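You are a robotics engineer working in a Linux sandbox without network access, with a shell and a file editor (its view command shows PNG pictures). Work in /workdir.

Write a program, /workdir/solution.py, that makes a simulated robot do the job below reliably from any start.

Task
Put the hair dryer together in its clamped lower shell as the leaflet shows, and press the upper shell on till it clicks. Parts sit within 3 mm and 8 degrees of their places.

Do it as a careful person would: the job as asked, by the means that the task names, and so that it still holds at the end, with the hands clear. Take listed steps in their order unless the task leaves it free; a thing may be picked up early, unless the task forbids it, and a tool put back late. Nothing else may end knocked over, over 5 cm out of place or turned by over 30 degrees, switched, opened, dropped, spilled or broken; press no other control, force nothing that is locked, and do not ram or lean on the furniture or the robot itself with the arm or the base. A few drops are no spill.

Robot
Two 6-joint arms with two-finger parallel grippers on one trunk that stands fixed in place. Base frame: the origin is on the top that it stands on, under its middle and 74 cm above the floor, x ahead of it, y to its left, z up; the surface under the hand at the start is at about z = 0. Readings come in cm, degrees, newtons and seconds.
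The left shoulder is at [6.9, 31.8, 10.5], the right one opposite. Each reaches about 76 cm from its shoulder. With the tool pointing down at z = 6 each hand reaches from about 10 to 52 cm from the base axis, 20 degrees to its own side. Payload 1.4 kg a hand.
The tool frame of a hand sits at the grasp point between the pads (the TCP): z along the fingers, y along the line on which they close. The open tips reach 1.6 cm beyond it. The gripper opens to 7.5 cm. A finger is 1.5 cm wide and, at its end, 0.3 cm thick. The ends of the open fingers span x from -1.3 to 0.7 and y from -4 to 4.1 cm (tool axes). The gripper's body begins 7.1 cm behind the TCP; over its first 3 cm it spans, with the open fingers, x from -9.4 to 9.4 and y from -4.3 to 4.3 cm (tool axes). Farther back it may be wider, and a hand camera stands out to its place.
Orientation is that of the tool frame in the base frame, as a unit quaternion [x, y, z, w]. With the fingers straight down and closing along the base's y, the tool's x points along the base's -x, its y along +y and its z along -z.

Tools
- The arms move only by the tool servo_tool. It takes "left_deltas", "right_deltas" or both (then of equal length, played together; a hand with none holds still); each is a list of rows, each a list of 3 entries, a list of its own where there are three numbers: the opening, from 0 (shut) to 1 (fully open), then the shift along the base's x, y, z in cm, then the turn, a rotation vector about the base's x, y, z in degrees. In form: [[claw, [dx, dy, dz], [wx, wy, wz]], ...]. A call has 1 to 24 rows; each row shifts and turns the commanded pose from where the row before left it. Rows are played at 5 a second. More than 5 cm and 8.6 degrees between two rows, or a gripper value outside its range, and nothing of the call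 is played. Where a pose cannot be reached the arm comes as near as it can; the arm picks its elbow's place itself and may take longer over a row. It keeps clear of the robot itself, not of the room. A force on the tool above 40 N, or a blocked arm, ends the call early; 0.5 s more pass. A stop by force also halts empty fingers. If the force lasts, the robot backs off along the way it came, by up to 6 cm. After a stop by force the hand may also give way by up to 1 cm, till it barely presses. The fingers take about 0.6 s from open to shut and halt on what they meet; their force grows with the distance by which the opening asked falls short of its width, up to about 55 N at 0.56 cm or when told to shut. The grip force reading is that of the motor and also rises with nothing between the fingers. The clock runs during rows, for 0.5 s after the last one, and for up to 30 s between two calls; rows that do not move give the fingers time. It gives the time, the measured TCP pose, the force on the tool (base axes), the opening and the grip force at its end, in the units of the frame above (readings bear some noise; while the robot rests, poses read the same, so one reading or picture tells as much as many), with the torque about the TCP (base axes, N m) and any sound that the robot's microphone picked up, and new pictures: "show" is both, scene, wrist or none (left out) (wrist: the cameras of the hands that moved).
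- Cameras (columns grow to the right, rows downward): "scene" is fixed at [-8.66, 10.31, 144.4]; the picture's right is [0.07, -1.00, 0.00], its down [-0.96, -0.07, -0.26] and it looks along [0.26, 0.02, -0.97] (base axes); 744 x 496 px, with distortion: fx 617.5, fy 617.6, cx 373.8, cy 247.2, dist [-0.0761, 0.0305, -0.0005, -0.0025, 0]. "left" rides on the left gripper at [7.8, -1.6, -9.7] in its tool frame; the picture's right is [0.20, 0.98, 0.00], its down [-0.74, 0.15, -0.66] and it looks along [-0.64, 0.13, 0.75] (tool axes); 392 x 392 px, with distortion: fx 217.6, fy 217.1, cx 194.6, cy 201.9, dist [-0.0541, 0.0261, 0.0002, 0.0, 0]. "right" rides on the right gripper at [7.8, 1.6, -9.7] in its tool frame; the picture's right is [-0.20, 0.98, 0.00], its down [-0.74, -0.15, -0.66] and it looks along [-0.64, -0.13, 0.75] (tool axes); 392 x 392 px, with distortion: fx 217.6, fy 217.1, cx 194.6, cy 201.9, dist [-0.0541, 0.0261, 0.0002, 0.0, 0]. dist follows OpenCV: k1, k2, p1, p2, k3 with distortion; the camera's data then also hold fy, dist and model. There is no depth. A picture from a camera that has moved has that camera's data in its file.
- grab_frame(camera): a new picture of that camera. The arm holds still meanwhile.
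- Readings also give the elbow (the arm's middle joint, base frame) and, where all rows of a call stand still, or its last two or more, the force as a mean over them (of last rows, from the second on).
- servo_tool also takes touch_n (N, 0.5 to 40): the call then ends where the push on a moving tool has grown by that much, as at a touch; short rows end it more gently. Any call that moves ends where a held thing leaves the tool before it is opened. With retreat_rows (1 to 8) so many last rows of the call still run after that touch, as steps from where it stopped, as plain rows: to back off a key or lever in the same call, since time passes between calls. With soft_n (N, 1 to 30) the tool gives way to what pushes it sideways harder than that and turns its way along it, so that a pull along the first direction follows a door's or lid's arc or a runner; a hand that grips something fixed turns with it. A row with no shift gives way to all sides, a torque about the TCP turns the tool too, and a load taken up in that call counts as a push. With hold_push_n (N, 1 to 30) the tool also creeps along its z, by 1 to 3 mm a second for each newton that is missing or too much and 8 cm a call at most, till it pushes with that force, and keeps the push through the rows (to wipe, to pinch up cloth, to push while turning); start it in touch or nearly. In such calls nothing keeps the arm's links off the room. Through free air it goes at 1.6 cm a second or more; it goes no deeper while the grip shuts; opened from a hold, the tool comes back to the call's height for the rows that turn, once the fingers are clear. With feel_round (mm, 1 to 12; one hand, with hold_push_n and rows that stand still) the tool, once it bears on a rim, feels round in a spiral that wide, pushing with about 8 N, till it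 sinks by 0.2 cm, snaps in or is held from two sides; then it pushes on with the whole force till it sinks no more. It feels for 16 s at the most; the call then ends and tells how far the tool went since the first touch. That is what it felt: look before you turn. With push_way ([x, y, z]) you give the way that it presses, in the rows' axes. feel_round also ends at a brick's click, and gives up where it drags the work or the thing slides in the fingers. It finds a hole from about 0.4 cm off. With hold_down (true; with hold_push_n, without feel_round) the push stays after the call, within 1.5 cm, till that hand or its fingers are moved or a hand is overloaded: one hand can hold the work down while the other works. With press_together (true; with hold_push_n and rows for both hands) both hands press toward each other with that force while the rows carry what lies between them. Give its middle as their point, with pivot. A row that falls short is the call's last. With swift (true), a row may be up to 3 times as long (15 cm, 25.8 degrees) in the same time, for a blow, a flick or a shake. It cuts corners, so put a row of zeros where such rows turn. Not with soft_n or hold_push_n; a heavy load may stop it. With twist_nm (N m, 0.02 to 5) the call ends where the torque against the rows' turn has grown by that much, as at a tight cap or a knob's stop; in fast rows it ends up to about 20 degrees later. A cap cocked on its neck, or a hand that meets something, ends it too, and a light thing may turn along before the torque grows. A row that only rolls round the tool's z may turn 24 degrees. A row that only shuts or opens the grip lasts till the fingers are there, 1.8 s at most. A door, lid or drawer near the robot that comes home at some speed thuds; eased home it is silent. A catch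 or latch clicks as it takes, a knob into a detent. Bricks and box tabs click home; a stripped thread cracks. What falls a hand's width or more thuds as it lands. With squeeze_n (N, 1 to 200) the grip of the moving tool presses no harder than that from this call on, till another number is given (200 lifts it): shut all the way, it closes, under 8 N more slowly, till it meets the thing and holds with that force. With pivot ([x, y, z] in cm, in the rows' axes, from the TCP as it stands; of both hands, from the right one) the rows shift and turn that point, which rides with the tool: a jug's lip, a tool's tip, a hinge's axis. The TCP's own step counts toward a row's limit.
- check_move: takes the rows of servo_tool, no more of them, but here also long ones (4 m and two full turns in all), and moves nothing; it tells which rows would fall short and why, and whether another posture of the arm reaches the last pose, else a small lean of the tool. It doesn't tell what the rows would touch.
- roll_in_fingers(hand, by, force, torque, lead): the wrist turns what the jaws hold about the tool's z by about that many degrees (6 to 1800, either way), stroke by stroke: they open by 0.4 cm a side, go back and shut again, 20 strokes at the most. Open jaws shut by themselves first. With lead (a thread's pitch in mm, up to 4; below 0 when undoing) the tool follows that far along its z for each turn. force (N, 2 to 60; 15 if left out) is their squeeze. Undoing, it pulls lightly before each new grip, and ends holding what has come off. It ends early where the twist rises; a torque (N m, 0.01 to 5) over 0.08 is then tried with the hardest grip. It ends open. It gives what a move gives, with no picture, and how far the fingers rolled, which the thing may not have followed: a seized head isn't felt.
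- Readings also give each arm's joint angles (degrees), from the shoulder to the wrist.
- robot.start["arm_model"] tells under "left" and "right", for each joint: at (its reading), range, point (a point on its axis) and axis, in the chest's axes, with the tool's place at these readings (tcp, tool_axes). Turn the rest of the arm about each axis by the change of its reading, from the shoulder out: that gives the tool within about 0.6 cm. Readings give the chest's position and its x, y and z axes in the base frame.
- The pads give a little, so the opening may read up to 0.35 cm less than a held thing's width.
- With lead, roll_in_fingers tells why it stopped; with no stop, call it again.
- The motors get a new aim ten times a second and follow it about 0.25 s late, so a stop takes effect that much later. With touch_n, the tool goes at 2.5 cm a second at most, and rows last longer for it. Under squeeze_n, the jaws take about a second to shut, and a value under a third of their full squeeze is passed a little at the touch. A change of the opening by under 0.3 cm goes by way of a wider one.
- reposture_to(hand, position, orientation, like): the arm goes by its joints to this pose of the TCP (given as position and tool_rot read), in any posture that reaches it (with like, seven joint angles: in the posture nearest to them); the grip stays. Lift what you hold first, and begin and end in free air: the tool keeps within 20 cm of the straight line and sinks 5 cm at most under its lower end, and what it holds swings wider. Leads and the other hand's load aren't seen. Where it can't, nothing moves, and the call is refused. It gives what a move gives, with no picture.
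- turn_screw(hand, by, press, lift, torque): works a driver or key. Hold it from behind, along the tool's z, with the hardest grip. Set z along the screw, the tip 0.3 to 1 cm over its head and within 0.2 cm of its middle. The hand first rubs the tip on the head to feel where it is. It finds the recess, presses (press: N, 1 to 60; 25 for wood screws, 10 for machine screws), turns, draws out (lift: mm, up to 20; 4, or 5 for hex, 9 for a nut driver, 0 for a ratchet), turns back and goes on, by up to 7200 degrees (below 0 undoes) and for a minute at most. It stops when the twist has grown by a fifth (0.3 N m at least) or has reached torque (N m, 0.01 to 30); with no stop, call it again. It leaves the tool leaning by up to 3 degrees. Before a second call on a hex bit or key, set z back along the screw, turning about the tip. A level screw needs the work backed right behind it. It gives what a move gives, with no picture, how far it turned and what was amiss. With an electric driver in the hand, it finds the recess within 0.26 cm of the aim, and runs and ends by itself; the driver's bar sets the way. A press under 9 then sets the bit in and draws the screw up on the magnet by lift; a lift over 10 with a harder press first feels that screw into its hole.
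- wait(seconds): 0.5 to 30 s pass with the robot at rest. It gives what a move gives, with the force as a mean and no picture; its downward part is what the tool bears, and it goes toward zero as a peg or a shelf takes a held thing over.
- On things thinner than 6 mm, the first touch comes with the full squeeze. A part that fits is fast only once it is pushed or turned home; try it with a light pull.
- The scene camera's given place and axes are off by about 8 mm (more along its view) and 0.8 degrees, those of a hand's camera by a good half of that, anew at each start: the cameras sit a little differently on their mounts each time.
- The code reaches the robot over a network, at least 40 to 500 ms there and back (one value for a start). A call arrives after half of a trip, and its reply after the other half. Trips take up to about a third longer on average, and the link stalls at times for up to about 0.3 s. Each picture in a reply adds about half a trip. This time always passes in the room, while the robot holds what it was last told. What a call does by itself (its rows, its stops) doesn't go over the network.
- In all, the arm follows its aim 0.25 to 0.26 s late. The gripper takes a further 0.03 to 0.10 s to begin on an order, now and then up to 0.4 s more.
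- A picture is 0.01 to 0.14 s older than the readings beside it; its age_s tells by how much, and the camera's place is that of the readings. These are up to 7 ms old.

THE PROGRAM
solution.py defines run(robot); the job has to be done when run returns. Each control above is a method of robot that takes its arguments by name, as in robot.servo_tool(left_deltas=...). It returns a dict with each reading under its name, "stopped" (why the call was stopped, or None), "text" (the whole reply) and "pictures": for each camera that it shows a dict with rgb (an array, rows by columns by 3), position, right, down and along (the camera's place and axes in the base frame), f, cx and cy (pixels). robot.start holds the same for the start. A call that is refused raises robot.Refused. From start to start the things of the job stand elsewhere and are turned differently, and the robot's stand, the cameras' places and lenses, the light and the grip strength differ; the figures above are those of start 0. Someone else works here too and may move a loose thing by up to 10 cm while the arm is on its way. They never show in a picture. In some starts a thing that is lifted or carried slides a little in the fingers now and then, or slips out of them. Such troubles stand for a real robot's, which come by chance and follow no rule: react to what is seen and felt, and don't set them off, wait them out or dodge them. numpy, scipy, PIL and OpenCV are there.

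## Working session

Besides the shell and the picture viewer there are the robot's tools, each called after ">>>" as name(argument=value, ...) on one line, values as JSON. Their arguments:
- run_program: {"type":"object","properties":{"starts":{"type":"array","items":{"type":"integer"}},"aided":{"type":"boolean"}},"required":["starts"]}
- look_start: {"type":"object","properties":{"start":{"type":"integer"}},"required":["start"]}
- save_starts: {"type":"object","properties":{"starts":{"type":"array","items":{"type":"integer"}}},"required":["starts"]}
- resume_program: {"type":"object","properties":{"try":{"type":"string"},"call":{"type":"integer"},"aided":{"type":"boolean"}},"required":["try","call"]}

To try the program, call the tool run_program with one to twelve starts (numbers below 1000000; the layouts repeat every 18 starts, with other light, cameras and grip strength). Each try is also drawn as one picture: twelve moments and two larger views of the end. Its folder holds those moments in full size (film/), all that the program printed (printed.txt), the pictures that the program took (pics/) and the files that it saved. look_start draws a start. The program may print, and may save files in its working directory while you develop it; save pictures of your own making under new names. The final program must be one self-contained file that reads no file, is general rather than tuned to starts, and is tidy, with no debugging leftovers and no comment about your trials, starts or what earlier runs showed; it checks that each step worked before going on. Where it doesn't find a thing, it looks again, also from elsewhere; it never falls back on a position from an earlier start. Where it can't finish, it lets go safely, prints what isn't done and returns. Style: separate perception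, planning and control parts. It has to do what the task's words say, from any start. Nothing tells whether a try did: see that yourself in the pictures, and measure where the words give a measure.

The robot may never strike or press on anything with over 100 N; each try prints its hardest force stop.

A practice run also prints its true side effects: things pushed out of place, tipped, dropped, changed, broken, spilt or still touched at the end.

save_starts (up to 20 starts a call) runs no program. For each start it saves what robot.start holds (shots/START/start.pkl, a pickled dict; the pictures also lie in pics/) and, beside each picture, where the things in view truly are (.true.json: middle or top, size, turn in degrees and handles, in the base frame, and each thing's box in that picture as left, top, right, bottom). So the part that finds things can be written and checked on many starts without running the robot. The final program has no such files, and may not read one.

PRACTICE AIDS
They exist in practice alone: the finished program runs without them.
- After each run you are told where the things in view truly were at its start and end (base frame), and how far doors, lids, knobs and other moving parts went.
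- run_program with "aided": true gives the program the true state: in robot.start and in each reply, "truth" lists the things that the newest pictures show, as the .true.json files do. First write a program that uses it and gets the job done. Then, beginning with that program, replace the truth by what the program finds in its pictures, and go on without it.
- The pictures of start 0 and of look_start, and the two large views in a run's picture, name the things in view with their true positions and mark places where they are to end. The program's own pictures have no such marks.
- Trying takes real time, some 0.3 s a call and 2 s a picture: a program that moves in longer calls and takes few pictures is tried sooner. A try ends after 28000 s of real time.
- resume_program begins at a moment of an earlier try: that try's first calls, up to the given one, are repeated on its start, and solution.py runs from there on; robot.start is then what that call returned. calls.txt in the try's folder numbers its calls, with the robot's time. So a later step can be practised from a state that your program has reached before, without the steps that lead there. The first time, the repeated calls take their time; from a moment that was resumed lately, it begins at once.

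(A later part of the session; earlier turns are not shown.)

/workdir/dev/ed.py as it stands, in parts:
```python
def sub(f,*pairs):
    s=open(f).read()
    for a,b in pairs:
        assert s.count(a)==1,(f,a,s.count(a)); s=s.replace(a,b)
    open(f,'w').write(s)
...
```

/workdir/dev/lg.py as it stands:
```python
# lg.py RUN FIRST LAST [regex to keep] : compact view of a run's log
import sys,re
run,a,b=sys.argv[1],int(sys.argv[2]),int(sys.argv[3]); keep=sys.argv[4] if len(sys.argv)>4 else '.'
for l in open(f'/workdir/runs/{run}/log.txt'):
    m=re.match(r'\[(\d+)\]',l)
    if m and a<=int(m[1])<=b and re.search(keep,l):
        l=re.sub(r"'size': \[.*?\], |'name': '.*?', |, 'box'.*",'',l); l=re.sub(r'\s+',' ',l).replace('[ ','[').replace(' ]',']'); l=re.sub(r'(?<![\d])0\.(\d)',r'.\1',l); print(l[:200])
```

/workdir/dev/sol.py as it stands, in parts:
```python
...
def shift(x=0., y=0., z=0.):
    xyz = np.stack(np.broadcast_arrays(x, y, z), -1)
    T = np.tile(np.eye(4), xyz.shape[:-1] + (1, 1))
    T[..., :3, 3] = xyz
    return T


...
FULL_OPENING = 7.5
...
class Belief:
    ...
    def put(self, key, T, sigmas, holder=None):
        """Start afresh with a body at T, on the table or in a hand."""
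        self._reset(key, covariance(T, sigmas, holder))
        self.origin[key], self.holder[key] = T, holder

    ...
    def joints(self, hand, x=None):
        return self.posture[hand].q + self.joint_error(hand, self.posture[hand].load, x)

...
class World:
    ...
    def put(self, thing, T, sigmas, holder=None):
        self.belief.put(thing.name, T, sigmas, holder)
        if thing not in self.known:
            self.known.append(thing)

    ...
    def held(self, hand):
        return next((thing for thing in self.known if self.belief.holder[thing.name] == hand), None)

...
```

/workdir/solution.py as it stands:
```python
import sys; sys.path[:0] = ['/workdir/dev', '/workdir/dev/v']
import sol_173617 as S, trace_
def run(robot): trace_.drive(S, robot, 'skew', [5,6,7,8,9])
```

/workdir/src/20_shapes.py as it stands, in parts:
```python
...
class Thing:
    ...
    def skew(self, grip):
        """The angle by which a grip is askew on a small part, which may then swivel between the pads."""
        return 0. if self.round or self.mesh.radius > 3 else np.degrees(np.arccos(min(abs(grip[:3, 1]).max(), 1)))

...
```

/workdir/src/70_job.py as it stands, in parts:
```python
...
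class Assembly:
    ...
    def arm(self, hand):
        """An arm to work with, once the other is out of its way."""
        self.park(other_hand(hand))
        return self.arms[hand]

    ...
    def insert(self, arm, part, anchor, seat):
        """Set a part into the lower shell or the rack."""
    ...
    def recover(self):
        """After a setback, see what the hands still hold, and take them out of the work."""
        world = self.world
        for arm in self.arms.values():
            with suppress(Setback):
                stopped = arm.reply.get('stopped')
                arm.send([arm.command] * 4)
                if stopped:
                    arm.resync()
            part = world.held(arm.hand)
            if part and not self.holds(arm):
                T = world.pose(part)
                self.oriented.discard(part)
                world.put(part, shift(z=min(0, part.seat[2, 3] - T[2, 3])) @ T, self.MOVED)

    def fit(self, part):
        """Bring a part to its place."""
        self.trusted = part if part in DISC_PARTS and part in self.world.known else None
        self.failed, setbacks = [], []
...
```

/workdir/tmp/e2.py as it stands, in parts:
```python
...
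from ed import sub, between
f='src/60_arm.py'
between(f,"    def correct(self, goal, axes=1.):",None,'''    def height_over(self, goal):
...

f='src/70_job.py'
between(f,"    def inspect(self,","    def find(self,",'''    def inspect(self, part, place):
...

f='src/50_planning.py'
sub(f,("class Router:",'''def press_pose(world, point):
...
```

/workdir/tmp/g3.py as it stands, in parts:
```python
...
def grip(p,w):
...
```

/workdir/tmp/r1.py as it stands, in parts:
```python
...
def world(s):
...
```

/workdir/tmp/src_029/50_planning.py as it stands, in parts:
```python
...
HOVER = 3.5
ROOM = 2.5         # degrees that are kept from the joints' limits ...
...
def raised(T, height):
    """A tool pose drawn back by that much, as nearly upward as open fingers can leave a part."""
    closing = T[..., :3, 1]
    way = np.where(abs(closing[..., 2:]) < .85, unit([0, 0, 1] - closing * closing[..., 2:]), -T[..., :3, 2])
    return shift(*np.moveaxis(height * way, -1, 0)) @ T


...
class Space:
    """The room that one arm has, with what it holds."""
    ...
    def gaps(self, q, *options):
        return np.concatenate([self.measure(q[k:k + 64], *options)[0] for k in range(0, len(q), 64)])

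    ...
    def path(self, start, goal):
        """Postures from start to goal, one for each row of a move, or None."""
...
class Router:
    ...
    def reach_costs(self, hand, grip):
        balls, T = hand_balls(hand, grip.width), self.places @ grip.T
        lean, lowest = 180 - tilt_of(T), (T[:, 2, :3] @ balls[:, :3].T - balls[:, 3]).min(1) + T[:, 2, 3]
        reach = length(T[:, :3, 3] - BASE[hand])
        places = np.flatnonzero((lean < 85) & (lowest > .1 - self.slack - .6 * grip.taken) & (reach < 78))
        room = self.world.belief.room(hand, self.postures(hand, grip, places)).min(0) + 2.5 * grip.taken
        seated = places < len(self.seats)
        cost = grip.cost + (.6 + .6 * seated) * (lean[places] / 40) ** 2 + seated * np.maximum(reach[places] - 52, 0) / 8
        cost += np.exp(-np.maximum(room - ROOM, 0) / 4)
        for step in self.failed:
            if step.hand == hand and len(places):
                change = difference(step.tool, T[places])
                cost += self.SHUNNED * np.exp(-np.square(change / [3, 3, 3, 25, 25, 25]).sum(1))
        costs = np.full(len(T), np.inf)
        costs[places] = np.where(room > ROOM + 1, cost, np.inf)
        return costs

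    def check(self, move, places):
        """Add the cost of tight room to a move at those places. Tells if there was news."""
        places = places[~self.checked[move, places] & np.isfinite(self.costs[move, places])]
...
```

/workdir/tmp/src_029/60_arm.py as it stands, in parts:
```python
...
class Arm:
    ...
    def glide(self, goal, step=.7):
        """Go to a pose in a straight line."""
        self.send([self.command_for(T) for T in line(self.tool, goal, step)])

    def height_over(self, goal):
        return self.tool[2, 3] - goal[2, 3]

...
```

```bash
cd /workdir; python dev/lg.py 031_start70 104 150 | cut -c1-230 | head -70; echo ....; python dev/lg.py 031_start70 925 949 | cut -c1-230 | head -50; sed -n '935,946p' runs/031_start70/calls.txt
```

```text
[104] track 104 lower shell q.91 c.71 e.78 n931 d[.01 .1 0. .21 .18 -.05] 
[104] track 104 heat switch q1.02 c.88 e.80 n98 d[-0. -.16 .05 -.49 -.02 -.2] at [22.09 2.59 1.59] y66 err [-.61 -.41 -.01] y-3 (t0) 
[105] settle [-.06 .04 .18 .06 -.16 .33] F [0. -.1 1.9] o 3.31 
[106] track 106 lower shell q.90 c.71 e.77 n714 d[-.03 .05 -.04 .09 .1 .03] 
[106] track 106 heat switch q.96 c.87 e.71 n110 d[.01 -.01 .01 -.2 -.09 -.13] at [22.1 2.58 1.59] y66 err [-.6 -.42 -.01] y-3 (t0) 
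[107] settle [-.01 0. .09 -.02 -.26 .07] F [.1 -.3 1.3] o 3.31 
[108] opening left .00 -> 1.0 grip 34.0 
[110] track 110 lower shell q.92 c.73 e.78 n894 d[.02 -.01 .07 -.03 -.01 -.04] 
[110] track 110 heat switch q.98 c.84 e.77 n88 d[.05 .01 .02 -.35 -1.15 -.79] at [22.05 2.77 4.36] y65 err [-.55 -.43 .06] y-3 (t1) loc [.01 .01 .08 -.72 -.8 .79] 
[110] ROUTE heat switch left lean1 w1.0 to [27. 14.] .0 (0s) 
[110] INSERT left heat switch lower shell t None 
[113] track 113 lower shell q.99 c.85 e.77 n1060 d[.02 .11 -.07 .18 -.03 .03] 
[113] track 113 heat switch q.79 c.84 e.49 n89 d[-0. -.01 .01 -.14 .08 -.94] at [26.99 13.92 9.05] y176 err [-.31 -.38 -.05] y2 (t2) loc [0. 0. .07 -.76 -.64 1.72] 
[114] settle [-.03 .06 .23 .04 -.27 -.41] F [-1. -.7 -.3] o .96 
[115] line_up [-.04 .07 2.19 .04 -.27 -.41] F [-.2 -.4 -.5] o .94 
[116] line_up [-.01 .05 2.09 .03 -.27 -.22] F [1.8 -.6 1.7] o .94 
[117] line_up [-.03 .06 1.98 .09 -.2 -.06] F [-.3 -1.1 -.2] o .94 
[118] line_up [-0. .04 1.82 .03 -.27 .02] F [-.5 .6 2.] o .93 
[119] line_up [.03 .02 1.59 .03 -.27 .12] F [.3 -.2 .5] o .93 
[120] line_up [-.03 -.04 1.38 0. .37 .06] F [.9 0. 1.9] o .93 
[121] track 121 lower shell q.97 c.85 e.74 n1139 d[-.04 .03 -.06 .1 .01 -.05] 
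[121] track 121 heat switch q.73 c.82 e.44 n86 d[-0. -.01 .02 -.07 -.03 -.57] at [27.32 13.87 7.01] y178 err [-.28 -.43 -.09] y5 (t2) loc [.01 0. .05 -.72 -.61 2.29] 
[122] line_up [0. -.06 1.31 -.11 .32 -.04] F [.9 -.6 .3] o .92 
[123] line_up [-.08 -.02 .85 -.1 .41 -.09] F [1.3 -.6 1.2] o .92 
[124] line_up [-.02 -.04 .77 -.23 .12 .02] F [.4 .5 1.5] o .92 
[125] line_up [-.02 -.05 .77 -.17 .25 .02] F [.4 0. .8] o .9 
[126] line_up [-.02 -.05 .71 -.22 .13 .08] F [.3 -.5 .7] o .7 
[127] lower [-0. -.05 .69 -.22 .13 .09] F [.5 -.2 4.3] o .7 
[128] lower [-.02 -.05 .67 -.34 -.09 -.07] F [-.5 1.2 5.1] o .7 
[129] lower [-.02 -.05 .67 -.41 -.23 .01] F [.9 .4 8.6] o .7 
[130] wriggle [.04 -.08 .68 -.55 -.53 .5] F [-2.2 .4 2.8] o .7 
[131] lower [.07 -.09 .72 -.32 -.08 .37] F [-1.6 1. 0.] o .7 
[132] lower [.07 -.09 .71 -.32 -.08 .36] F [0. .8 .6] o .7 
[133] lower [.09 -.08 .71 -.27 -.16 .34] F [0. -.2 4.7] o .7 
[134] lower [.11 -.05 .71 -.14 -.28 .34] F [1.4 -.2 4.] o .7 
[135] lower [.08 -.05 .71 -.18 -.34 -.07] F [-.3 -.1 3.] o .7 
[136] lower [.09 -.05 .7 -.18 -.34 -.08] F [1.1 -.8 4.7] o .7 
[137] lower [.09 -.05 .69 -.17 -.34 -.1] F [1.7 -.2 6.] o .7 
[138] lower [.07 -.04 .68 -.17 -.33 -.09] F [1. -.3 5.3] o .7 
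[139] lower [.09 -.05 .67 -.17 -.33 -.09] F [1.3 .8 7.9] o .7 
[140] lower [.05 -.02 .67 -.22 -.45 -.13] F [-2.3 -.2 5.5] o .7 
[141] lower [.02 -.02 .62 -.22 -.44 -.16] F [-.5 .5 8.3] o .7 
[142] wriggle [.03 -.05 .67 .24 -.24 -.43] F [1.3 .8 4.6] o .7 
[143] lower [.01 -.04 .68 .24 -.23 -.46] F [-.3 .5 3.] o .7 
[144] lower [.02 -.04 .68 .2 -.22 -.51] F [-.4 .1 3.8] o .7 
[145] lower [.04 -.03 .64 .16 -.14 -.49] F [.8 -.1 7.5] o .7 
[146] lower [.03 -.02 .62 -.07 -.04 -.18] F [2.3 -.4 10.4] o .7 
[147] wriggle [-.11 0. .67 .01 .48 .27] F [1.2 .8 4.3] o .7 
[148] lower [-.12 .04 .7 -.04 .59 .37] F [1.2 -.9 1.7] o .7 
[149] lower [-.1 .04 .66 -.03 .6 .38] F [.1 -.2 .8] o .7 
[150] lower [-.08 .03 .65 -.09 .47 .3] F [.2 -.1 4.] o .7 
....
[925] lower [.02 -.08 .37 -.15 -.14 -.06] F [-.2 .7 2.5] o 1.99 
[926] lower [.02 -.07 .37 -.25 -.17 -.1] F [-.2 -2.6 4.] o 1.99 
[927] lower [.05 -.07 .37 -.24 -.17 -.17] F [.2 -1.3 6.6] o 1.99 
[928] lower [.04 -.07 .35 -.26 -.25 -.12] F [-.4 -.8 10.8] o 1.99 
[929] wriggle [-.08 .02 -.04 .04 .28 .07] F [0. -.6 .4] o 1.99 
[930] lower [-.06 .02 -.06 .02 .2 .2] F [.5 -1.6 3.2] o 1.99 
[931] lower [-.05 .01 -.08 .02 .2 .19] F [-1.4 -1.5 6.2] o 1.99 
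[932] lower [-.06 .01 -.09 -.08 .17 .18] F [-.3 -.9 9.] o 1.99 
[933] lower [-.05 .02 -.12 -.2 -.02 .21] F [-1.2 1.3 10.9] o 1.98 
[935] opening left 2.60 -> 2.06 grip .0 
[936] SETBACK stopped in row 2 (left hand): the held thing left the tool; the commanded pose is now the measured one 
[936] RECOVER t 1190.8 
[938] FIND capacitor t 1193.6 
[939] SETBACK stopped in row 5 (left hand): the force on the tool passed its limit at 41 N (the readings are from after the stop); the commanded pose is now the measured one 
[939] RECOVER t 1195.5 
[941] FIND capacitor t 1204.5 
[942] SETBACK stopped in row 6 (left hand): the force on the tool passed its limit at 40 N (the readings are from after the stop); the commanded pose is now the measured one 
[942] RECOVER t 1206.5 
[944] FIND capacitor t 1209.9 
[946] track 946 lower shell q.99 c.81 e.80 n744 d[.12 -.03 .04 -.03 -.17 -.01] 
[946] track 946 rack q1.15 c.98 e.90 n290 d[.03 .03 .01 .03 .02 -.08] 
[946] recognise capacitor [946] q1.07 at [22.54 14.13 4.94] y-1 err [-.26 -.27 -.06] y-1 (t0) 0s 
[948] track 948 lower shell q.98 c.83 e.78 n860 d[.05 .03 -0. .04 -.05 .01] 
[948] track 948 capacitor q.99 c.71 e.92 n32 d[-.05 .08 .11 -.72 -1.3 -.68] at [22.59 14.18 5.06] y-2 err [-.21 -.22 .06] y-2 (t0) 
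[948] recognise capacitor [946, 948] q.94 at [22.59 14.18 5.06] y-2 err [-.21 -.22 .06] y-2 (t0) 3s 
[948] track 946 heater coil q1.09 c.64 e.67 n713 d[.05 -.04 -.01 .58 -.08 .04] at [23.42 23.63 3.15] y-43 err [-.08 -.17 -.05] y-1 (t0) 
[948] track 948 heater coil q.96 c.57 e.58 n411 d[.02 0. -.01 .1 .06 -.02] at [23.42 23.64 3.14] y-43 err [-.08 -.16 -.06] y-1 (t0) 
[948] IN PLACE? capacitor True [.1 -.01 -.05] [.11 1.43] truth {'centre': [22.8, 14.4, 5.0], 'yaw': -90.0, 'tilt': 0, 'foot_top_z': [4.0, 6.1]} 
[948] FIND cord sleeve t None 
935 1189.1 s servo_tool
936 1190.8 s servo_tool
937 1191.6 s servo_tool
938 1193.6 s servo_tool
939 1195.5 s servo_tool
940 1202.4 s servo_tool
941 1204.5 s servo_tool
942 1206.5 s servo_tool
943 1208.4 s servo_tool
944 1209.9 s servo_tool
945 1215.2 s servo_tool
946 1215.4 s grab_frame
```

```bash
cd /workdir; python - <<'EOF'
import sys; sys.path.insert(0,'dev')
from ed import sub
sub('src/50_planning.py',('''        costs[places] = np.where(room > ROOM + 1, cost, np.inf)
        return costs
''','''        costs[places] = np.where(room > ROOM + 1, cost, np.inf)
        if self.part.skew(grip.T) > 10:
            costs[self.seats] = np.inf
        return costs
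'''))
sub('src/70_job.py',('''                world.put(part, shift(z=min(0, part.seat[2, 3] - T[2, 3])) @ T, self.MOVED)
''','''                world.put(part, shift(z=min(0, part.seat[2, 3] - T[2, 3])) @ T, self.MOVED)
            if not world.held(arm.hand):
                with suppress(Setback):
                    arm.draw_out()
'''))
sub('src/60_arm.py',('''    def height_over(self, goal):
''','''    def draw_out(self):
        """Lift the fingers out of a place where they have no room to open."""
        if Space(self.world, self.hand, FULL_OPENING).gaps(self.world.belief.joints(self.hand)[None])[0] < 0:
            self.glide(raised(self.tool, HOVER), .5)

    def height_over(self, goal):
'''))
EOF
./build.sh skew "[6,7,8,9]"
```

```text
(no output)
```

>>> run_program(starts=[70,37], aided=true)

```text
start 70: the program ran to its end; ended at 385 s after 246 calls; force stops 0; side effects: none; picture: runs/032_start70/film.png
truly, at the start (base frame, cm): nozzle grille middle [26.5, 34.0, 3.0], turned -90.0 degrees; lint filter middle [27.5, 39.0, 4.1], turned -90.0 degrees; intake grille middle [27.5, 44.0, 4.1], turned -90.0 degrees; heater coil middle [23.5, 23.8, 3.2], turned -132.0 degrees; fan motor middle [16.5, 48.6, 3.6], turned 1.0 degrees; cool-air button middle [18.9, -27.6, 1.6], turned 151.0 degrees; heat switch middle [22.7, 3.0, 1.6], turned -21.0 degrees; speed switch middle [23.1, -38.3, 1.6], turned 140.0 degrees; cord sleeve middle [15.1, -34.3, 1.2], turned 174.0 degrees; upper dryer shell middle [35.1, -20.5, 2.2], turned -90.0 degrees; leaflet middle [56.8, 11.8, 13.3], turned -87.0 degrees
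truly, at the end (base frame, cm): nozzle grille middle [26.5, 34.0, 3.0], turned -90.0 degrees; lint filter middle [27.5, 39.0, 4.1], turned -90.0 degrees; intake grille middle [27.5, 44.0, 4.1], turned -90.0 degrees; heater coil middle [23.5, 23.8, 3.2], turned -132.0 degrees; fan motor middle [16.5, 48.6, 3.6], turned 1.0 degrees; cool-air button middle [18.9, -27.6, 1.6], turned 151.0 degrees; heat switch middle [27.6, 14.4, 5.5], turned 90.0 degrees; speed switch middle [25.3, 14.4, 5.5], turned -90.0 degrees; capacitor middle [22.8, 14.4, 5.0], turned -90.0 degrees; cord sleeve middle [19.2, 14.4, 5.2], turned -90.0 degrees; upper dryer shell middle [35.1, -20.5, 2.2], turned -90.0 degrees; leaflet middle [56.8, 11.8, 13.3], turned -87.0 degrees
fitted ['heat s', 'speed ', 'capaci', 'cord s']
calls 246 cpu 61 s robot time 385.3 MB 215

start 37: the program ran to its end; ended at 339 s after 227 calls; force stops 0; side effects: none; picture: runs/032_start37/film.png
truly, at the start (base frame, cm): nozzle grille middle [31.5, 39.0, 3.0], turned -90.0 degrees; lint filter middle [32.5, 44.0, 4.1], turned -90.0 degrees; intake grille middle [32.5, 49.0, 4.1], turned -90.0 degrees; heater coil middle [16.0, 38.5, 2.6], turned 138.0 degrees; fan motor middle [29.3, 26.7, 4.2], turned -23.0 degrees; cool-air button middle [43.3, 5.3, 1.6], turned -141.0 degrees; heat switch middle [17.8, 14.4, 1.6], turned 125.0 degrees; speed switch middle [35.6, 2.3, 1.6], turned 19.0 degrees; capacitor middle [38.7, 9.3, 1.1], turned -75.0 degrees; cord sleeve middle [28.5, -31.5, 1.2], turned -160.0 degrees; upper dryer shell middle [54.7, -26.5, 2.2], turned 99.0 degrees; clean sled middle [30.0, 91.0, 1.6], turned -90.0 degrees; taped drive lid middle [42.1, 87.0, 2.5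], turned -90.0 degrees
truly, at the end (base frame, cm): nozzle grille middle [31.5, 39.0, 3.0], turned -90.0 degrees; lint filter middle [32.5, 44.0, 4.1], turned -90.0 degrees; intake grille middle [32.5, 49.0, 4.1], turned -90.0 degrees; heater coil middle [16.0, 38.5, 2.6], turned 138.0 degrees; fan motor middle [29.3, 26.7, 4.2], turned -23.0 degrees; cool-air button middle [43.3, 5.3, 1.6], turned -141.0 degrees; heat switch middle [32.6, 19.4, 5.5], turned 90.0 degrees; speed switch middle [30.3, 19.4, 5.5], turned 90.0 degrees; capacitor middle [27.8, 19.4, 5.0], turned -90.0 degrees; cord sleeve middle [24.2, 19.4, 5.2], turned -90.0 degrees; upper dryer shell middle [54.7, -26.5, 2.2], turned 99.0 degrees; leaflet middle [62.4, 17.0, 13.3], turned -90.0 degrees
fitted ['heat s', 'speed ', 'capaci', 'cord s']
calls 227 cpu 50 s robot time 338.6 MB 215
```

```bash
cd /workdir; for r in 70 37; do grep -E "SKEW|ROUTE|SETBACK" runs/032_start$r/log.txt | cut -c1-130; echo; done
```

```text
[21] ROUTE heat switch left lean0 w0.8 to [28. 14.] 0.1 (0s)
[21] SKEW 0.0 0.84
[34] ROUTE heat switch left lean1 w0.8 to [28. 14.] 0.0 (0s)
[62] ROUTE speed switch right lean20 w0.7 to [25. 14.] 0.8 (0s)
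[62] SKEW 0.0 0.7
[82] ROUTE speed switch right lean17 w0.7 to [25. 14.] 0.3 (0s)
[110] ROUTE capacitor left lean0 w1.8 to [23. 14.] 0.2 (0s)
[111] SKEW 0.0 1.8
[123] ROUTE capacitor left lean2 w1.8 to [23. 14.] 0.1 (0s)
[152] ROUTE cord sleeve NONE
[152] ROUTE cord sleeve right lean40 w4.6 to [20. -5.] > left lean0 w2.2 to [19. 14.] 12.0 (6s)
[152] SKEW 8.537736462515939e-07 4.6
[178] ROUTE cord sleeve right lean40 w4.6 to [20. -5.] > left lean0 w2.2 to [19. 14.] 2.8 (0s)
[198] ROUTE cord sleeve left lean0 w2.2 to [19. 14.] 0.1 (0s)
[199] SKEW 0.0 2.16
[217] ROUTE cord sleeve left lean1 w2.2 to [19. 14.] 0.0 (0s)

[21] ROUTE heat switch left lean0 w0.8 to [34. 19.] 0.1 (0s)
[21] SKEW 0.0 0.84
[32] ROUTE heat switch left lean1 w0.8 to [34. 19.] 0.1 (0s)
[59] ROUTE speed switch left lean10 w0.8 to [31. 19.] 0.1 (0s)
[59] SKEW 8.537736462515939e-07 0.84
[73] ROUTE speed switch left lean9 w0.8 to [31. 19.] 0.1 (0s)
[106] ROUTE capacitor left lean0 w1.8 to [29. 19.] 0.2 (0s)
[106] SKEW 0.0 1.8
[123] ROUTE capacitor left lean2 w1.8 to [29. 19.] 0.1 (0s)
[155] ROUTE cord sleeve right lean10 w2.2 to [20.  0.] > left lean0 w2.2 to [25. 19.] 1.2 (0s)
[155] SKEW 24.99999999999999 2.1647077682521068
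[166] ROUTE cord sleeve right lean10 w2.2 to [20.  0.] > left lean0 w2.2 to [25. 19.] 2.2 (0s)
[185] ROUTE cord sleeve left lean0 w2.2 to [25. 19.] 0.1 (0s)
[186] SKEW 0.0 2.16
[198] ROUTE cord sleeve left lean0 w2.2 to [25. 19.] 0.1 (0s)
```

```bash
cd /workdir && ./build.sh && wc -l solution.py && python -c "import solution; print('ok')" && tail -30 solution.py && cat build.sh
```

```text
2500 solution.py
ok
            if world.holder(part):
                arm.lower(shift(z=-apply(world.pose(part), part.mesh.vertices)[:, 2].min()) @ arm.tool)
                self.let_go(arm, world.widths[arm.hand] + 1.2)

    def withdraw(self):
        """Put down what is still held and take the hands clear."""
        for arm in self.arms.values():
            if part := self.world.held(arm.hand):
                self.give_up(arm, part)
            with suppress(Setback):
                self.park(arm.hand)

    def run(self):
        try:
            self.prepare()
            for part in PARTS[:-1]:
                self.fit(part)
            for part in self.check_inside():
                self.fitted.remove(part)
                self.fit(part)
            self.close()
            print('The hair dryer is assembled and its upper shell has clicked home.')
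        except Setback as setback:
            missing = ', '.join(part.name for part in PARTS if part not in self.fitted) or 'none'
            print(f'Not done: {setback}. Parts that are not in their places: {missing}.')
        self.withdraw()


def run(robot):
    Assembly(robot).run()
#!/bin/bash
# ./build.sh [driver]: concatenates src into dev/sol.py; solution.py is the plain program, or a dev wrapper around it
cd /workdir && cat src/*.py > dev/sol.py
if [ -z "$1" ]; then cp dev/sol.py solution.py; else
 n=sol_$(date +%H%M%S); mkdir -p dev/v; cp dev/sol.py dev/v/$n.py
 printf "import sys; sys.path[:0] = ['/workdir/dev', '/workdir/dev/v']\nimport $n as S, trace_\ndef run(robot): trace_.drive(S, robot, '$1', ${2:-None})\n" > solution.py
fi
```

>>> run_program(starts=[112,113,114,115,116,117,118,119,120,121])

```text
start 112: the program ran to its end; ended at 1168 s after 684 calls; force stops 0; side effects: none; picture: runs/033_start112/film.png
truly, at the start (base frame, cm): nozzle grille middle [31.5, 39.0, 3.0], turned -90.0 degrees; lint filter middle [32.5, 44.0, 4.1], turned -90.0 degrees; intake grille middle [32.5, 49.0, 4.1], turned -90.0 degrees; heater coil middle [44.3, 62.3, 2.6], turned -125.0 degrees; fan motor middle [23.9, 55.7, 3.6], turned -176.0 degrees; cool-air button middle [8.2, 8.2, 1.6], turned 179.0 degrees; heat switch middle [19.1, 1.1, 1.6], turned 45.0 degrees; speed switch middle [55.8, -15.6, 1.6], turned -6.0 degrees; capacitor middle [40.7, 2.9, 1.1], turned -29.0 degrees; cord sleeve middle [32.7, -32.7, 1.2], turned -83.0 degrees; upper dryer shell middle [40.1, -15.5, 2.2], turned -90.0 degrees; clean sled middle [30.0, 91.0, 1.6], turned -90.0 degrees; taped drive lid middle [42.1, 87.0, 2.5], turned -90.0 degrees
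truly, at the end (base frame, cm): cool-air button middle [34.9, 19.4, 5.5], turned -90.0 degrees; heat switch middle [32.6, 19.4, 5.5], turned 90.0 degrees; speed switch middle [30.3, 19.4, 5.5], turned 90.0 degrees; cord sleeve middle [24.3, 19.4, 5.2], turned -90.0 degrees; upper dryer shell middle [34.1, 23.1, 7.2], turned -90.0 degrees; leaflet middle [60.7, 18.9, 13.3], turned -93.0 degrees
The hair dryer is assembled and its upper shell has clicked home.

start 113: the program ran to its end; ended at 859 s after 698 calls; force stops 0; side effects: none; picture: runs/033_start113/film.png
truly, at the start (base frame, cm): nozzle grille middle [31.5, 39.0, 3.0], turned -90.0 degrees; lint filter middle [32.5, 44.0, 4.1], turned -90.0 degrees; intake grille middle [32.5, 49.0, 4.1], turned -90.0 degrees; heater coil middle [20.8, 58.3, 2.6], turned -60.0 degrees; fan motor middle [59.2, 54.9, 3.6], turned 96.0 degrees; cool-air button middle [28.4, 6.9, 1.6], turned 131.0 degrees; heat switch middle [28.5, -30.7, 1.7], turned 138.0 degrees; speed switch middle [41.1, 9.6, 1.6], turned -124.0 degrees; capacitor middle [31.2, 25.9, 1.7], turned -91.0 degrees; cord sleeve middle [15.2, -17.3, 1.2], turned -29.0 degrees; upper dryer shell middle [41.1, -16.6, 2.2], turned -89.0 degrees; clean sled middle [30.0, 91.0, 1.6], turned -90.0 degrees; taped drive lid middle [42.1, 87.0, 2.5], turned -90.0 degrees
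truly, at the end (base frame, cm): cool-air button middle [34.9, 19.4, 5.5], turned -90.0 degrees; heat switch middle [32.6, 19.4, 5.5], turned 90.0 degrees; speed switch middle [30.3, 19.4, 5.5], turned -90.0 degrees; cord sleeve middle [24.2, 19.4, 5.2], turned -90.0 degrees; upper dryer shell middle [34.1, 23.1, 7.2], turned -90.0 degrees; leaflet middle [59.4, 17.9, 13.3], turned -97.0 degrees
The hair dryer is assembled and its upper shell has clicked home.

start 114: the program ran to its end; ended at 1235 s after 799 calls; force stops 0; side effects: none; picture: runs/033_start114/film.png
truly, at the start (base frame, cm): nozzle grille middle [31.5, 39.0, 3.0], turned -90.0 degrees; lint filter middle [32.5, 44.0, 4.1], turned -90.0 degrees; intake grille middle [32.5, 49.0, 4.1], turned -90.0 degrees; heater coil middle [32.6, 26.6, 3.2], turned 177.0 degrees; fan motor middle [44.7, 56.8, 3.6], turned 40.0 degrees; cool-air button middle [32.4, -36.4, 1.6], turned -142.0 degrees; heat switch middle [18.3, 21.6, 1.6], turned -144.0 degrees; speed switch middle [27.5, -34.2, 1.6], turned -160.0 degrees; capacitor middle [37.9, 7.6, 1.1], turned -71.0 degrees; cord sleeve middle [15.8, -29.0, 1.2], turned 107.0 degrees; upper dryer shell middle [51.7, -19.1, 2.2], turned -4.0 degrees; clean sled middle [30.0, 91.0, 1.6], turned -90.0 degrees; taped drive lid middle [42.1, 87.0, 2.5], turned -90.0 degrees
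truly, at the end (base frame, cm): cool-air button middle [34.9, 19.4, 5.5], turned -90.0 degrees; heat switch middle [32.6, 19.4, 5.5], turned 90.0 degrees; upper dryer shell middle [34.1, 23.1, 7.2], turned -90.0 degrees; leaflet middle [61.4, 19.3, 13.3], turned -89.0 degrees
cord sleeve: stopped in row 23 (right hand): the held thing left the tool; the commanded pose is now the measured one
cord sleeve: the cord sleeve is not where it was
The hair dryer is assembled and its upper shell has clicked home.

start 115: the program ran to its end; ended at 977 s after 627 calls; force stops 0; side effects: none; picture: runs/033_start115/film.png
truly, at the start (base frame, cm): nozzle grille middle [26.5, 34.0, 3.0], turned -90.0 degrees; lint filter middle [27.5, 39.0, 4.1], turned -90.0 degrees; intake grille middle [27.5, 44.0, 4.1], turned -90.0 degrees; heater coil middle [23.6, 23.6, 3.2], turned 8.0 degrees; fan motor middle [26.1, 55.4, 3.6], turned -74.0 degrees; cool-air button middle [17.2, 1.5, 1.6], turned 151.0 degrees; heat switch middle [26.2, -37.7, 1.6], turned -163.0 degrees; speed switch middle [19.7, -11.7, 1.6], turned 179.0 degrees; capacitor middle [43.3, -34.8, 1.4], turned -82.0 degrees; cord sleeve middle [35.3, 2.0, 1.2], turned -66.0 degrees; upper dryer shell middle [48.7, -19.4, 2.2], turned -95.0 degrees; leaflet middle [56.0, 15.7, 13.3], turned -88.0 degrees
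truly, at the end (base frame, cm): intake grille middle [35.5, 10.2, 5.1], turned -90.0 degrees; cool-air button middle [29.9, 14.4, 5.5], turned 90.0 degrees; heat switch middle [27.6, 14.4, 5.5], turned -90.0 degrees; speed switch middle [25.3, 14.4, 5.5], turned -90.0 degrees; cord sleeve middle [19.2, 14.4, 5.2], turned -90.0 degrees; upper dryer shell middle [29.2, 18.1, 7.2], turned -90.0 degrees; leaflet middle [56.0, 15.7, 13.3], turned -88.0 degrees
cool-air button: stopped in row 2 (left hand): the held thing left the tool; the commanded pose is now the measured one
heat switch: the right hand cannot reach there
The hair dryer is assembled and its upper shell has clicked home.

start 116: the program ran to its end; ended at 1006 s after 651 calls; force stops 0; side effects: none; picture: runs/033_start116/film.png
truly, at the start (base frame, cm): nozzle grille middle [31.5, 39.0, 3.0], turned -90.0 degrees; lint filter middle [32.5, 44.0, 4.1], turned -90.0 degrees; intake grille middle [32.5, 49.0, 4.1], turned -90.0 degrees; heater coil middle [57.9, 52.5, 2.6], turned -144.0 degrees; fan motor middle [16.2, 24.5, 3.6], turned -25.0 degrees; cool-air button middle [18.6, 5.1, 1.6], turned -31.0 degrees; heat switch middle [49.1, 8.4, 1.6], turned -74.0 degrees; speed switch middle [35.7, 3.8, 1.6], turned 146.0 degrees; capacitor middle [27.7, -33.2, 1.1], turned 134.0 degrees; cord sleeve middle [23.8, -14.3, 1.2], turned 134.0 degrees; upper dryer shell middle [49.0, -21.7, 2.2], turned 15.0 degrees; clean sled middle [30.0, 91.0, 1.6], turned -90.0 degrees; taped drive lid middle [42.1, 87.0, 2.5], turned -90.0 degrees
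truly, at the end (base frame, cm): cool-air button middle [34.9, 19.4, 5.5], turned 90.0 degrees; heat switch middle [32.6, 19.4, 5.5], turned -91.0 degrees; speed switch middle [30.3, 19.4, 5.5], turned 90.0 degrees; cord sleeve middle [24.2, 19.4, 5.2], turned -90.0 degrees; upper dryer shell middle [34.1, 23.1, 7.2], turned -90.0 degrees; leaflet middle [61.7, 20.2, 13.3], turned -90.0 degrees
The hair dryer is assembled and its upper shell has clicked home.

start 117: the program ran to its end; ended at 1113 s after 730 calls; force stops 0; side effects: none; picture: runs/033_start117/film.png
truly, at the start (base frame, cm): nozzle grille middle [21.0, 1.5, 3.0], turned 0.0 degrees; lint filter middle [16.0, 2.5, 4.1], turned 0.0 degrees; intake grille middle [11.0, 2.5, 4.1], turned 0.0 degrees; heater coil middle [16.4, 22.8, 2.6], turned 65.0 degrees; fan motor middle [23.1, -13.4, 3.6], turned 96.0 degrees; cool-air button middle [59.3, -17.2, 1.6], turned -42.0 degrees; heat switch middle [44.9, -14.9, 1.6], turned -133.0 degrees; speed switch middle [55.3, 0.0, 1.6], turned 4.0 degrees; capacitor middle [62.3, 9.7, 1.1], turned 115.0 degrees; cord sleeve middle [56.5, 17.9, 1.2], turned 39.0 degrees; upper dryer shell middle [84.9, 15.0, 2.2], turned 136.0 degrees; leaflet middle [43.3, 33.9, 13.3], turned -3.0 degrees
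truly, at the end (base frame, cm): intake grille middle [44.9, 10.5, 5.1], turned 1.0 degrees; cool-air button middle [40.6, 4.9, 5.5], turned 1.0 degrees; heat switch middle [40.6, 2.6, 5.5], turned 1.0 degrees; speed switch middle [40.6, 0.3, 5.5], turned 0.0 degrees; cord sleeve middle [40.6, -5.8, 5.2], turned 0.0 degrees; upper dryer shell middle [36.9, 4.1, 7.2], turned 0.0 degrees; leaflet middle [43.3, 33.9, 13.3], turned -3.0 degrees
The hair dryer is assembled and its upper shell has clicked home.

start 118: the program ran to its end; ended at 921 s after 622 calls; force stops 0; side effects: none; picture: runs/033_start118/film.png
truly, at the start (base frame, cm): nozzle grille middle [26.5, 44.0, 3.0], turned -90.0 degrees; lint filter middle [27.5, 49.0, 4.1], turned -90.0 degrees; intake grille middle [27.5, 54.0, 4.1], turned -90.0 degrees; heater coil middle [12.1, 46.7, 2.6], turned -170.0 degrees; fan motor middle [30.1, 64.2, 3.6], turned -117.0 degrees; cool-air button middle [20.2, 15.9, 1.6], turned 132.0 degrees; heat switch middle [24.3, 4.3, 1.6], turned 63.0 degrees; speed switch middle [40.7, 8.8, 1.6], turned 62.0 degrees; capacitor middle [31.9, -23.8, 1.4], turned -20.0 degrees; cord sleeve middle [16.8, -20.2, 1.2], turned 153.0 degrees; upper dryer shell middle [54.6, -13.0, 2.1], turned 99.0 degrees; leaflet middle [57.5, 23.4, 13.3], turned -91.0 degrees
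truly, at the end (base frame, cm): cool-air button middle [29.9, 24.4, 5.5], turned 89.0 degrees; heat switch middle [27.6, 24.4, 5.5], turned 90.0 degrees; upper dryer shell middle [29.1, 28.1, 7.2], turned -90.0 degrees; leaflet middle [57.5, 23.4, 13.3], turned -91.0 degrees
The hair dryer is assembled and its upper shell has clicked home.

start 119: the program ran to its end; ended at 811 s after 604 calls; force stops 0; side effects: none; picture: runs/033_start119/film.png
truly, at the start (base frame, cm): nozzle grille middle [26.5, 44.0, 3.0], turned -90.0 degrees; lint filter middle [27.5, 49.0, 4.1], turned -90.0 degrees; intake grille middle [27.5, 54.0, 4.1], turned -90.0 degrees; heater coil middle [21.1, 62.9, 2.6], turned -4.0 degrees; fan motor middle [31.7, 67.5, 3.6], turned -96.0 degrees; cool-air button middle [33.2, 4.7, 1.6], turned 65.0 degrees; heat switch middle [37.1, 4.7, 1.6], turned 8.0 degrees; speed switch middle [44.7, 28.4, 1.6], turned -129.0 degrees; capacitor middle [31.9, -16.8, 1.4], turned -101.0 degrees; cord sleeve middle [31.6, 10.4, 1.2], turned -153.0 degrees; upper dryer shell middle [51.3, -12.5, 2.1], turned -74.0 degrees; clean sled middle [25.0, 96.0, 1.6], turned -90.0 degrees; taped drive lid middle [37.1, 92.0, 2.5], turned -90.0 degrees
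truly, at the end (base frame, cm): intake grille middle [35.5, 20.0, 5.1], turned -90.0 degrees; cool-air button middle [29.9, 24.4, 5.5], turned 89.0 degrees; heat switch middle [27.6, 24.4, 5.5], turned 91.0 degrees; speed switch middle [25.3, 24.4, 5.5], turned -90.0 degrees; cord sleeve middle [19.2, 24.4, 5.2], turned -90.0 degrees; upper dryer shell middle [29.1, 28.1, 7.2], turned -90.0 degrees; leaflet middle [57.4, 22.0, 13.3], turned -90.0 degrees
The hair dryer is assembled and its upper shell has clicked home.

start 120: the program ran to its end; ended at 930 s after 583 calls; force stops 0; side effects: none; picture: runs/033_start120/film.png
truly, at the start (base frame, cm): nozzle grille middle [31.5, 39.0, 3.0], turned -90.0 degrees; lint filter middle [32.5, 44.0, 4.1], turned -90.0 degrees; intake grille middle [32.5, 49.0, 4.1], turned -90.0 degrees; heater coil middle [55.7, 49.1, 2.6], turned -82.0 degrees; fan motor middle [44.0, 50.6, 4.1], turned -90.0 degrees; cool-air button middle [34.1, 7.8, 1.6], turned -17.0 degrees; heat switch middle [40.2, 9.4, 1.6], turned 33.0 degrees; speed switch middle [43.8, 4.7, 1.6], turned -107.0 degrees; capacitor middle [18.2, 12.5, 1.1], turned -29.0 degrees; cord sleeve middle [18.2, -14.8, 1.2], turned 160.0 degrees; upper dryer shell middle [50.2, -17.8, 2.3], turned -3.0 degrees; clean sled middle [30.0, 91.0, 1.6], turned -90.0 degrees; taped drive lid middle [42.1, 87.0, 2.5], turned -90.0 degrees
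truly, at the end (base frame, cm): cool-air button middle [34.9, 19.4, 5.5], turned 90.0 degrees; heat switch middle [32.6, 19.4, 5.5], turned 90.0 degrees; speed switch middle [30.3, 19.4, 5.5], turned -90.0 degrees; cord sleeve middle [24.2, 19.3, 5.2], turned -90.0 degrees; upper dryer shell middle [34.1, 23.1, 7.2], turned -90.0 degrees; leaflet middle [60.8, 20.3, 13.3], turned -92.0 degrees
The hair dryer is assembled and its upper shell has clicked home.

start 121: the program ran to its end; ended at 775 s after 591 calls; force stops 0; side effects: none; picture: runs/033_start121/film.png
truly, at the start (base frame, cm): nozzle grille middle [26.5, 29.0, 3.0], turned -90.0 degrees; lint filter middle [27.5, 34.0, 4.1], turned -90.0 degrees; intake grille middle [27.5, 39.0, 4.1], turned -90.0 degrees; heater coil middle [28.3, 15.4, 3.2], turned 124.0 degrees; fan motor middle [17.0, 44.0, 3.6], turned -65.0 degrees; cool-air button middle [16.7, -22.4, 1.6], turned 71.0 degrees; heat switch middle [15.5, -1.3, 1.6], turned 173.0 degrees; speed switch middle [16.0, -27.3, 1.6], turned -41.0 degrees; capacitor middle [41.3, -37.6, 1.4], turned 94.0 degrees; cord sleeve middle [15.7, -35.0, 1.2], turned -141.0 degrees; upper dryer shell middle [35.1, -25.5, 2.2], turned -90.0 degrees; leaflet middle [55.9, 19.4, 13.3], turned -94.0 degrees
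truly, at the end (base frame, cm): nozzle grille middle [35.5, 21.3, 5.1], turned -90.0 degrees; cool-air button middle [29.9, 9.4, 5.5], turned -90.0 degrees; heat switch middle [27.6, 9.4, 5.5], turned -90.0 degrees; cord sleeve middle [19.2, 9.4, 5.2], turned -90.0 degrees; upper dryer shell middle [29.2, 13.1, 7.2], turned -90.0 degrees; leaflet middle [55.9, 19.4, 13.3], turned -94.0 degrees
The hair dryer is assembled and its upper shell has clicked home.
```

```bash
cd /workdir && cat tmp/sheet.py && ls runs/033_start112/ && ls runs/033_start112/pics | wc -l && ls runs/033_start112/pics | tail -30 && ls runs/033_start112/film && grep -n "def check_inside" -A45 src/70_job.py
```

```text
import sys, cv2, numpy as np, glob
run=sys.argv[1]; ims=[]
for n in sys.argv[2].split(','):
    for f in sorted(glob.glob(f'runs/{run}/pics/{int(n):03d}_*.png')):
        im=cv2.resize(cv2.imread(f),(392,392)); im=((im/255.)**.7*255).astype(np.uint8); cv2.putText(im,f.split('/')[-1],(2,385),0,.5,(0,255,255)); ims.append(im)
k=4 if len(ims)>9 else 3
ims+=[ims[0]*0]*(-len(ims)%k)
cv2.imwrite('tmp/a.png',np.vstack([np.hstack(ims[j:j+k]) for j in range(0,len(ims),k)]))
calls.txt
film
film.png
pics
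printed.txt
solution.py
242
637_right.json
637_right.png
639_right.json
639_right.png
644_right.json
644_right.png
646_right.json
646_right.png
652_right.json
652_right.png
655_right.json
655_right.png
670_right.json
670_right.png
677_left.json
677_left.png
680_left.json
680_left.png
690_left.json
690_left.png
693_left.json
693_left.png
700_left.json
700_left.png
718_left.json
718_left.png
720_left.json
720_left.png
737_left.json
737_left.png
00_0s.png
01_37s.png
02_86s.png
03_133s.png
04_194s.png
05_277s.png
06_392s.png
07_550s.png
08_759s.png
09_889s.png
10_1046s.png
11_1168s.png
369:    def check_inside(self):
370-        """Look at all that has been fitted. Gives the parts that are not in their places."""
371-        world, doubted = self.world, list(self.fitted)
372-        for part in doubted:
373-            world.belief.loosen(part.name, [.05, .05, .05, 1, 1, 1])
374-        pictures = []
375-        while doubted and len(pictures) < 6:
376-            pictures.append(self.close_look(doubted[0].middle(world.pose(doubted[0])), doubted[0], pictures[-1:]))
377-            shown = [part for part in doubted if world.best_pictures(pictures[-1:], part, world.pose(part))]
378-            good = [part for part in shown if world.bears_out(pictures[-1], part) and self.in_place(part)]
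379-            doubted = [part for part in doubted[1:] + doubted[:1] if part not in good]
380-        return [part for part in PARTS if part in doubted]
381-
382-    def close(self):
383-        """Set the upper shell on and press it till it clicks."""
384-        for arm in self.arms.values():
385-            arm.clicked = False
386-        self.fit(UPPER_SHELL)
387-        for point in PRESS_POINTS:
388-            try:
389-                self.press(point)
390-            except Setback as setback:
391-                print(f'pressing: {setback}')
392-                self.recover()
393-            if any(arm.clicked for arm in self.arms.values()):
394-                return
395-        raise Setback('the upper shell did not click')
396-
397-    def give_up(self, arm, part):
398-        """Put a held part down at a free place, or else on what is below it."""
399-        world = self.world
400-        with suppress(Setback):
401-            if step := Router(world, part).way_down():
402-                self.carry_out(step, part)
403-        with suppress(Setback):
404-            if world.holder(part):
405-                arm.lower(shift(z=-apply(world.pose(part), part.mesh.vertices)[:, 2].min()) @ arm.tool)
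406-                self.let_go(arm, world.widths[arm.hand] + 1.2)
407-
408-    def withdraw(self):
409-        """Put down what is still held and take the hands clear."""
410-        for arm in self.arms.values():
411-            if part := self.world.held(arm.hand):
412-                self.give_up(arm, part)
413-            with suppress(Setback):
414-                self.park(arm.hand)
```

View /workdir/runs/033_start115/film.png

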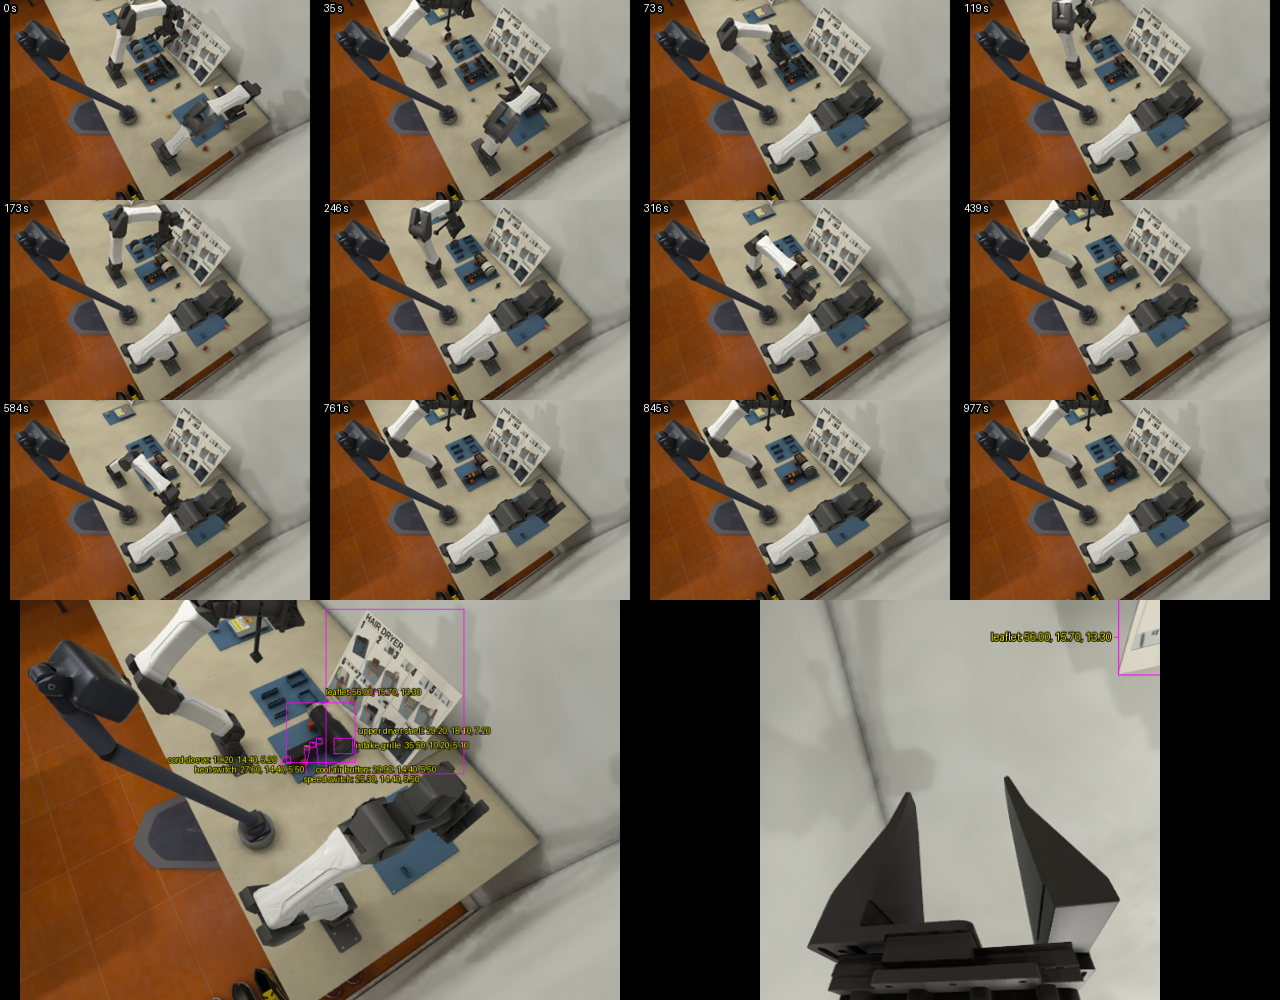

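```bash
cd /workdir && head -5 runs/033_start112/calls.txt | cut -c1-200 && tail -5 runs/033_start112/calls.txt | cut -c1-200 && cat runs/033_start112/pics/700_left.json | cut -c1-600; echo; python - <<'E'
import cv2
im=cv2.imread('/workdir/runs/033_start112/film/10_1046s.png'); print(im.shape)
E
grep -c . runs/033_start112/calls.txt; grep -n "click" runs/033_start112/calls.txt | head
```

```text
1 5.4 s servo_tool
2 8.6 s servo_tool
3 9.1 s grab_frame
4 16.7 s servo_tool
5 17.1 s grab_frame
680 1160.3 s servo_tool
681 1161.9 s servo_tool
682 1164.0 s servo_tool
683 1164.4 s grab_frame
684 1168.3 s servo_tool
{"position": [24.83, 17.18, 18.81], "right": [-0.2423, 0.9697, -0.0306], "down": [0.687, 0.1938, 0.7004], "along": [0.685, 0.1487, -0.7132], "f": 217.6, "cx": 194.6, "cy": 201.9, "fy": 217.1, "dist": [-0.0541, 0.0261, 0.0002, 0.0, 0], "model": "radial", "age_s": 0.029}

(400, 640, 3)
684
```

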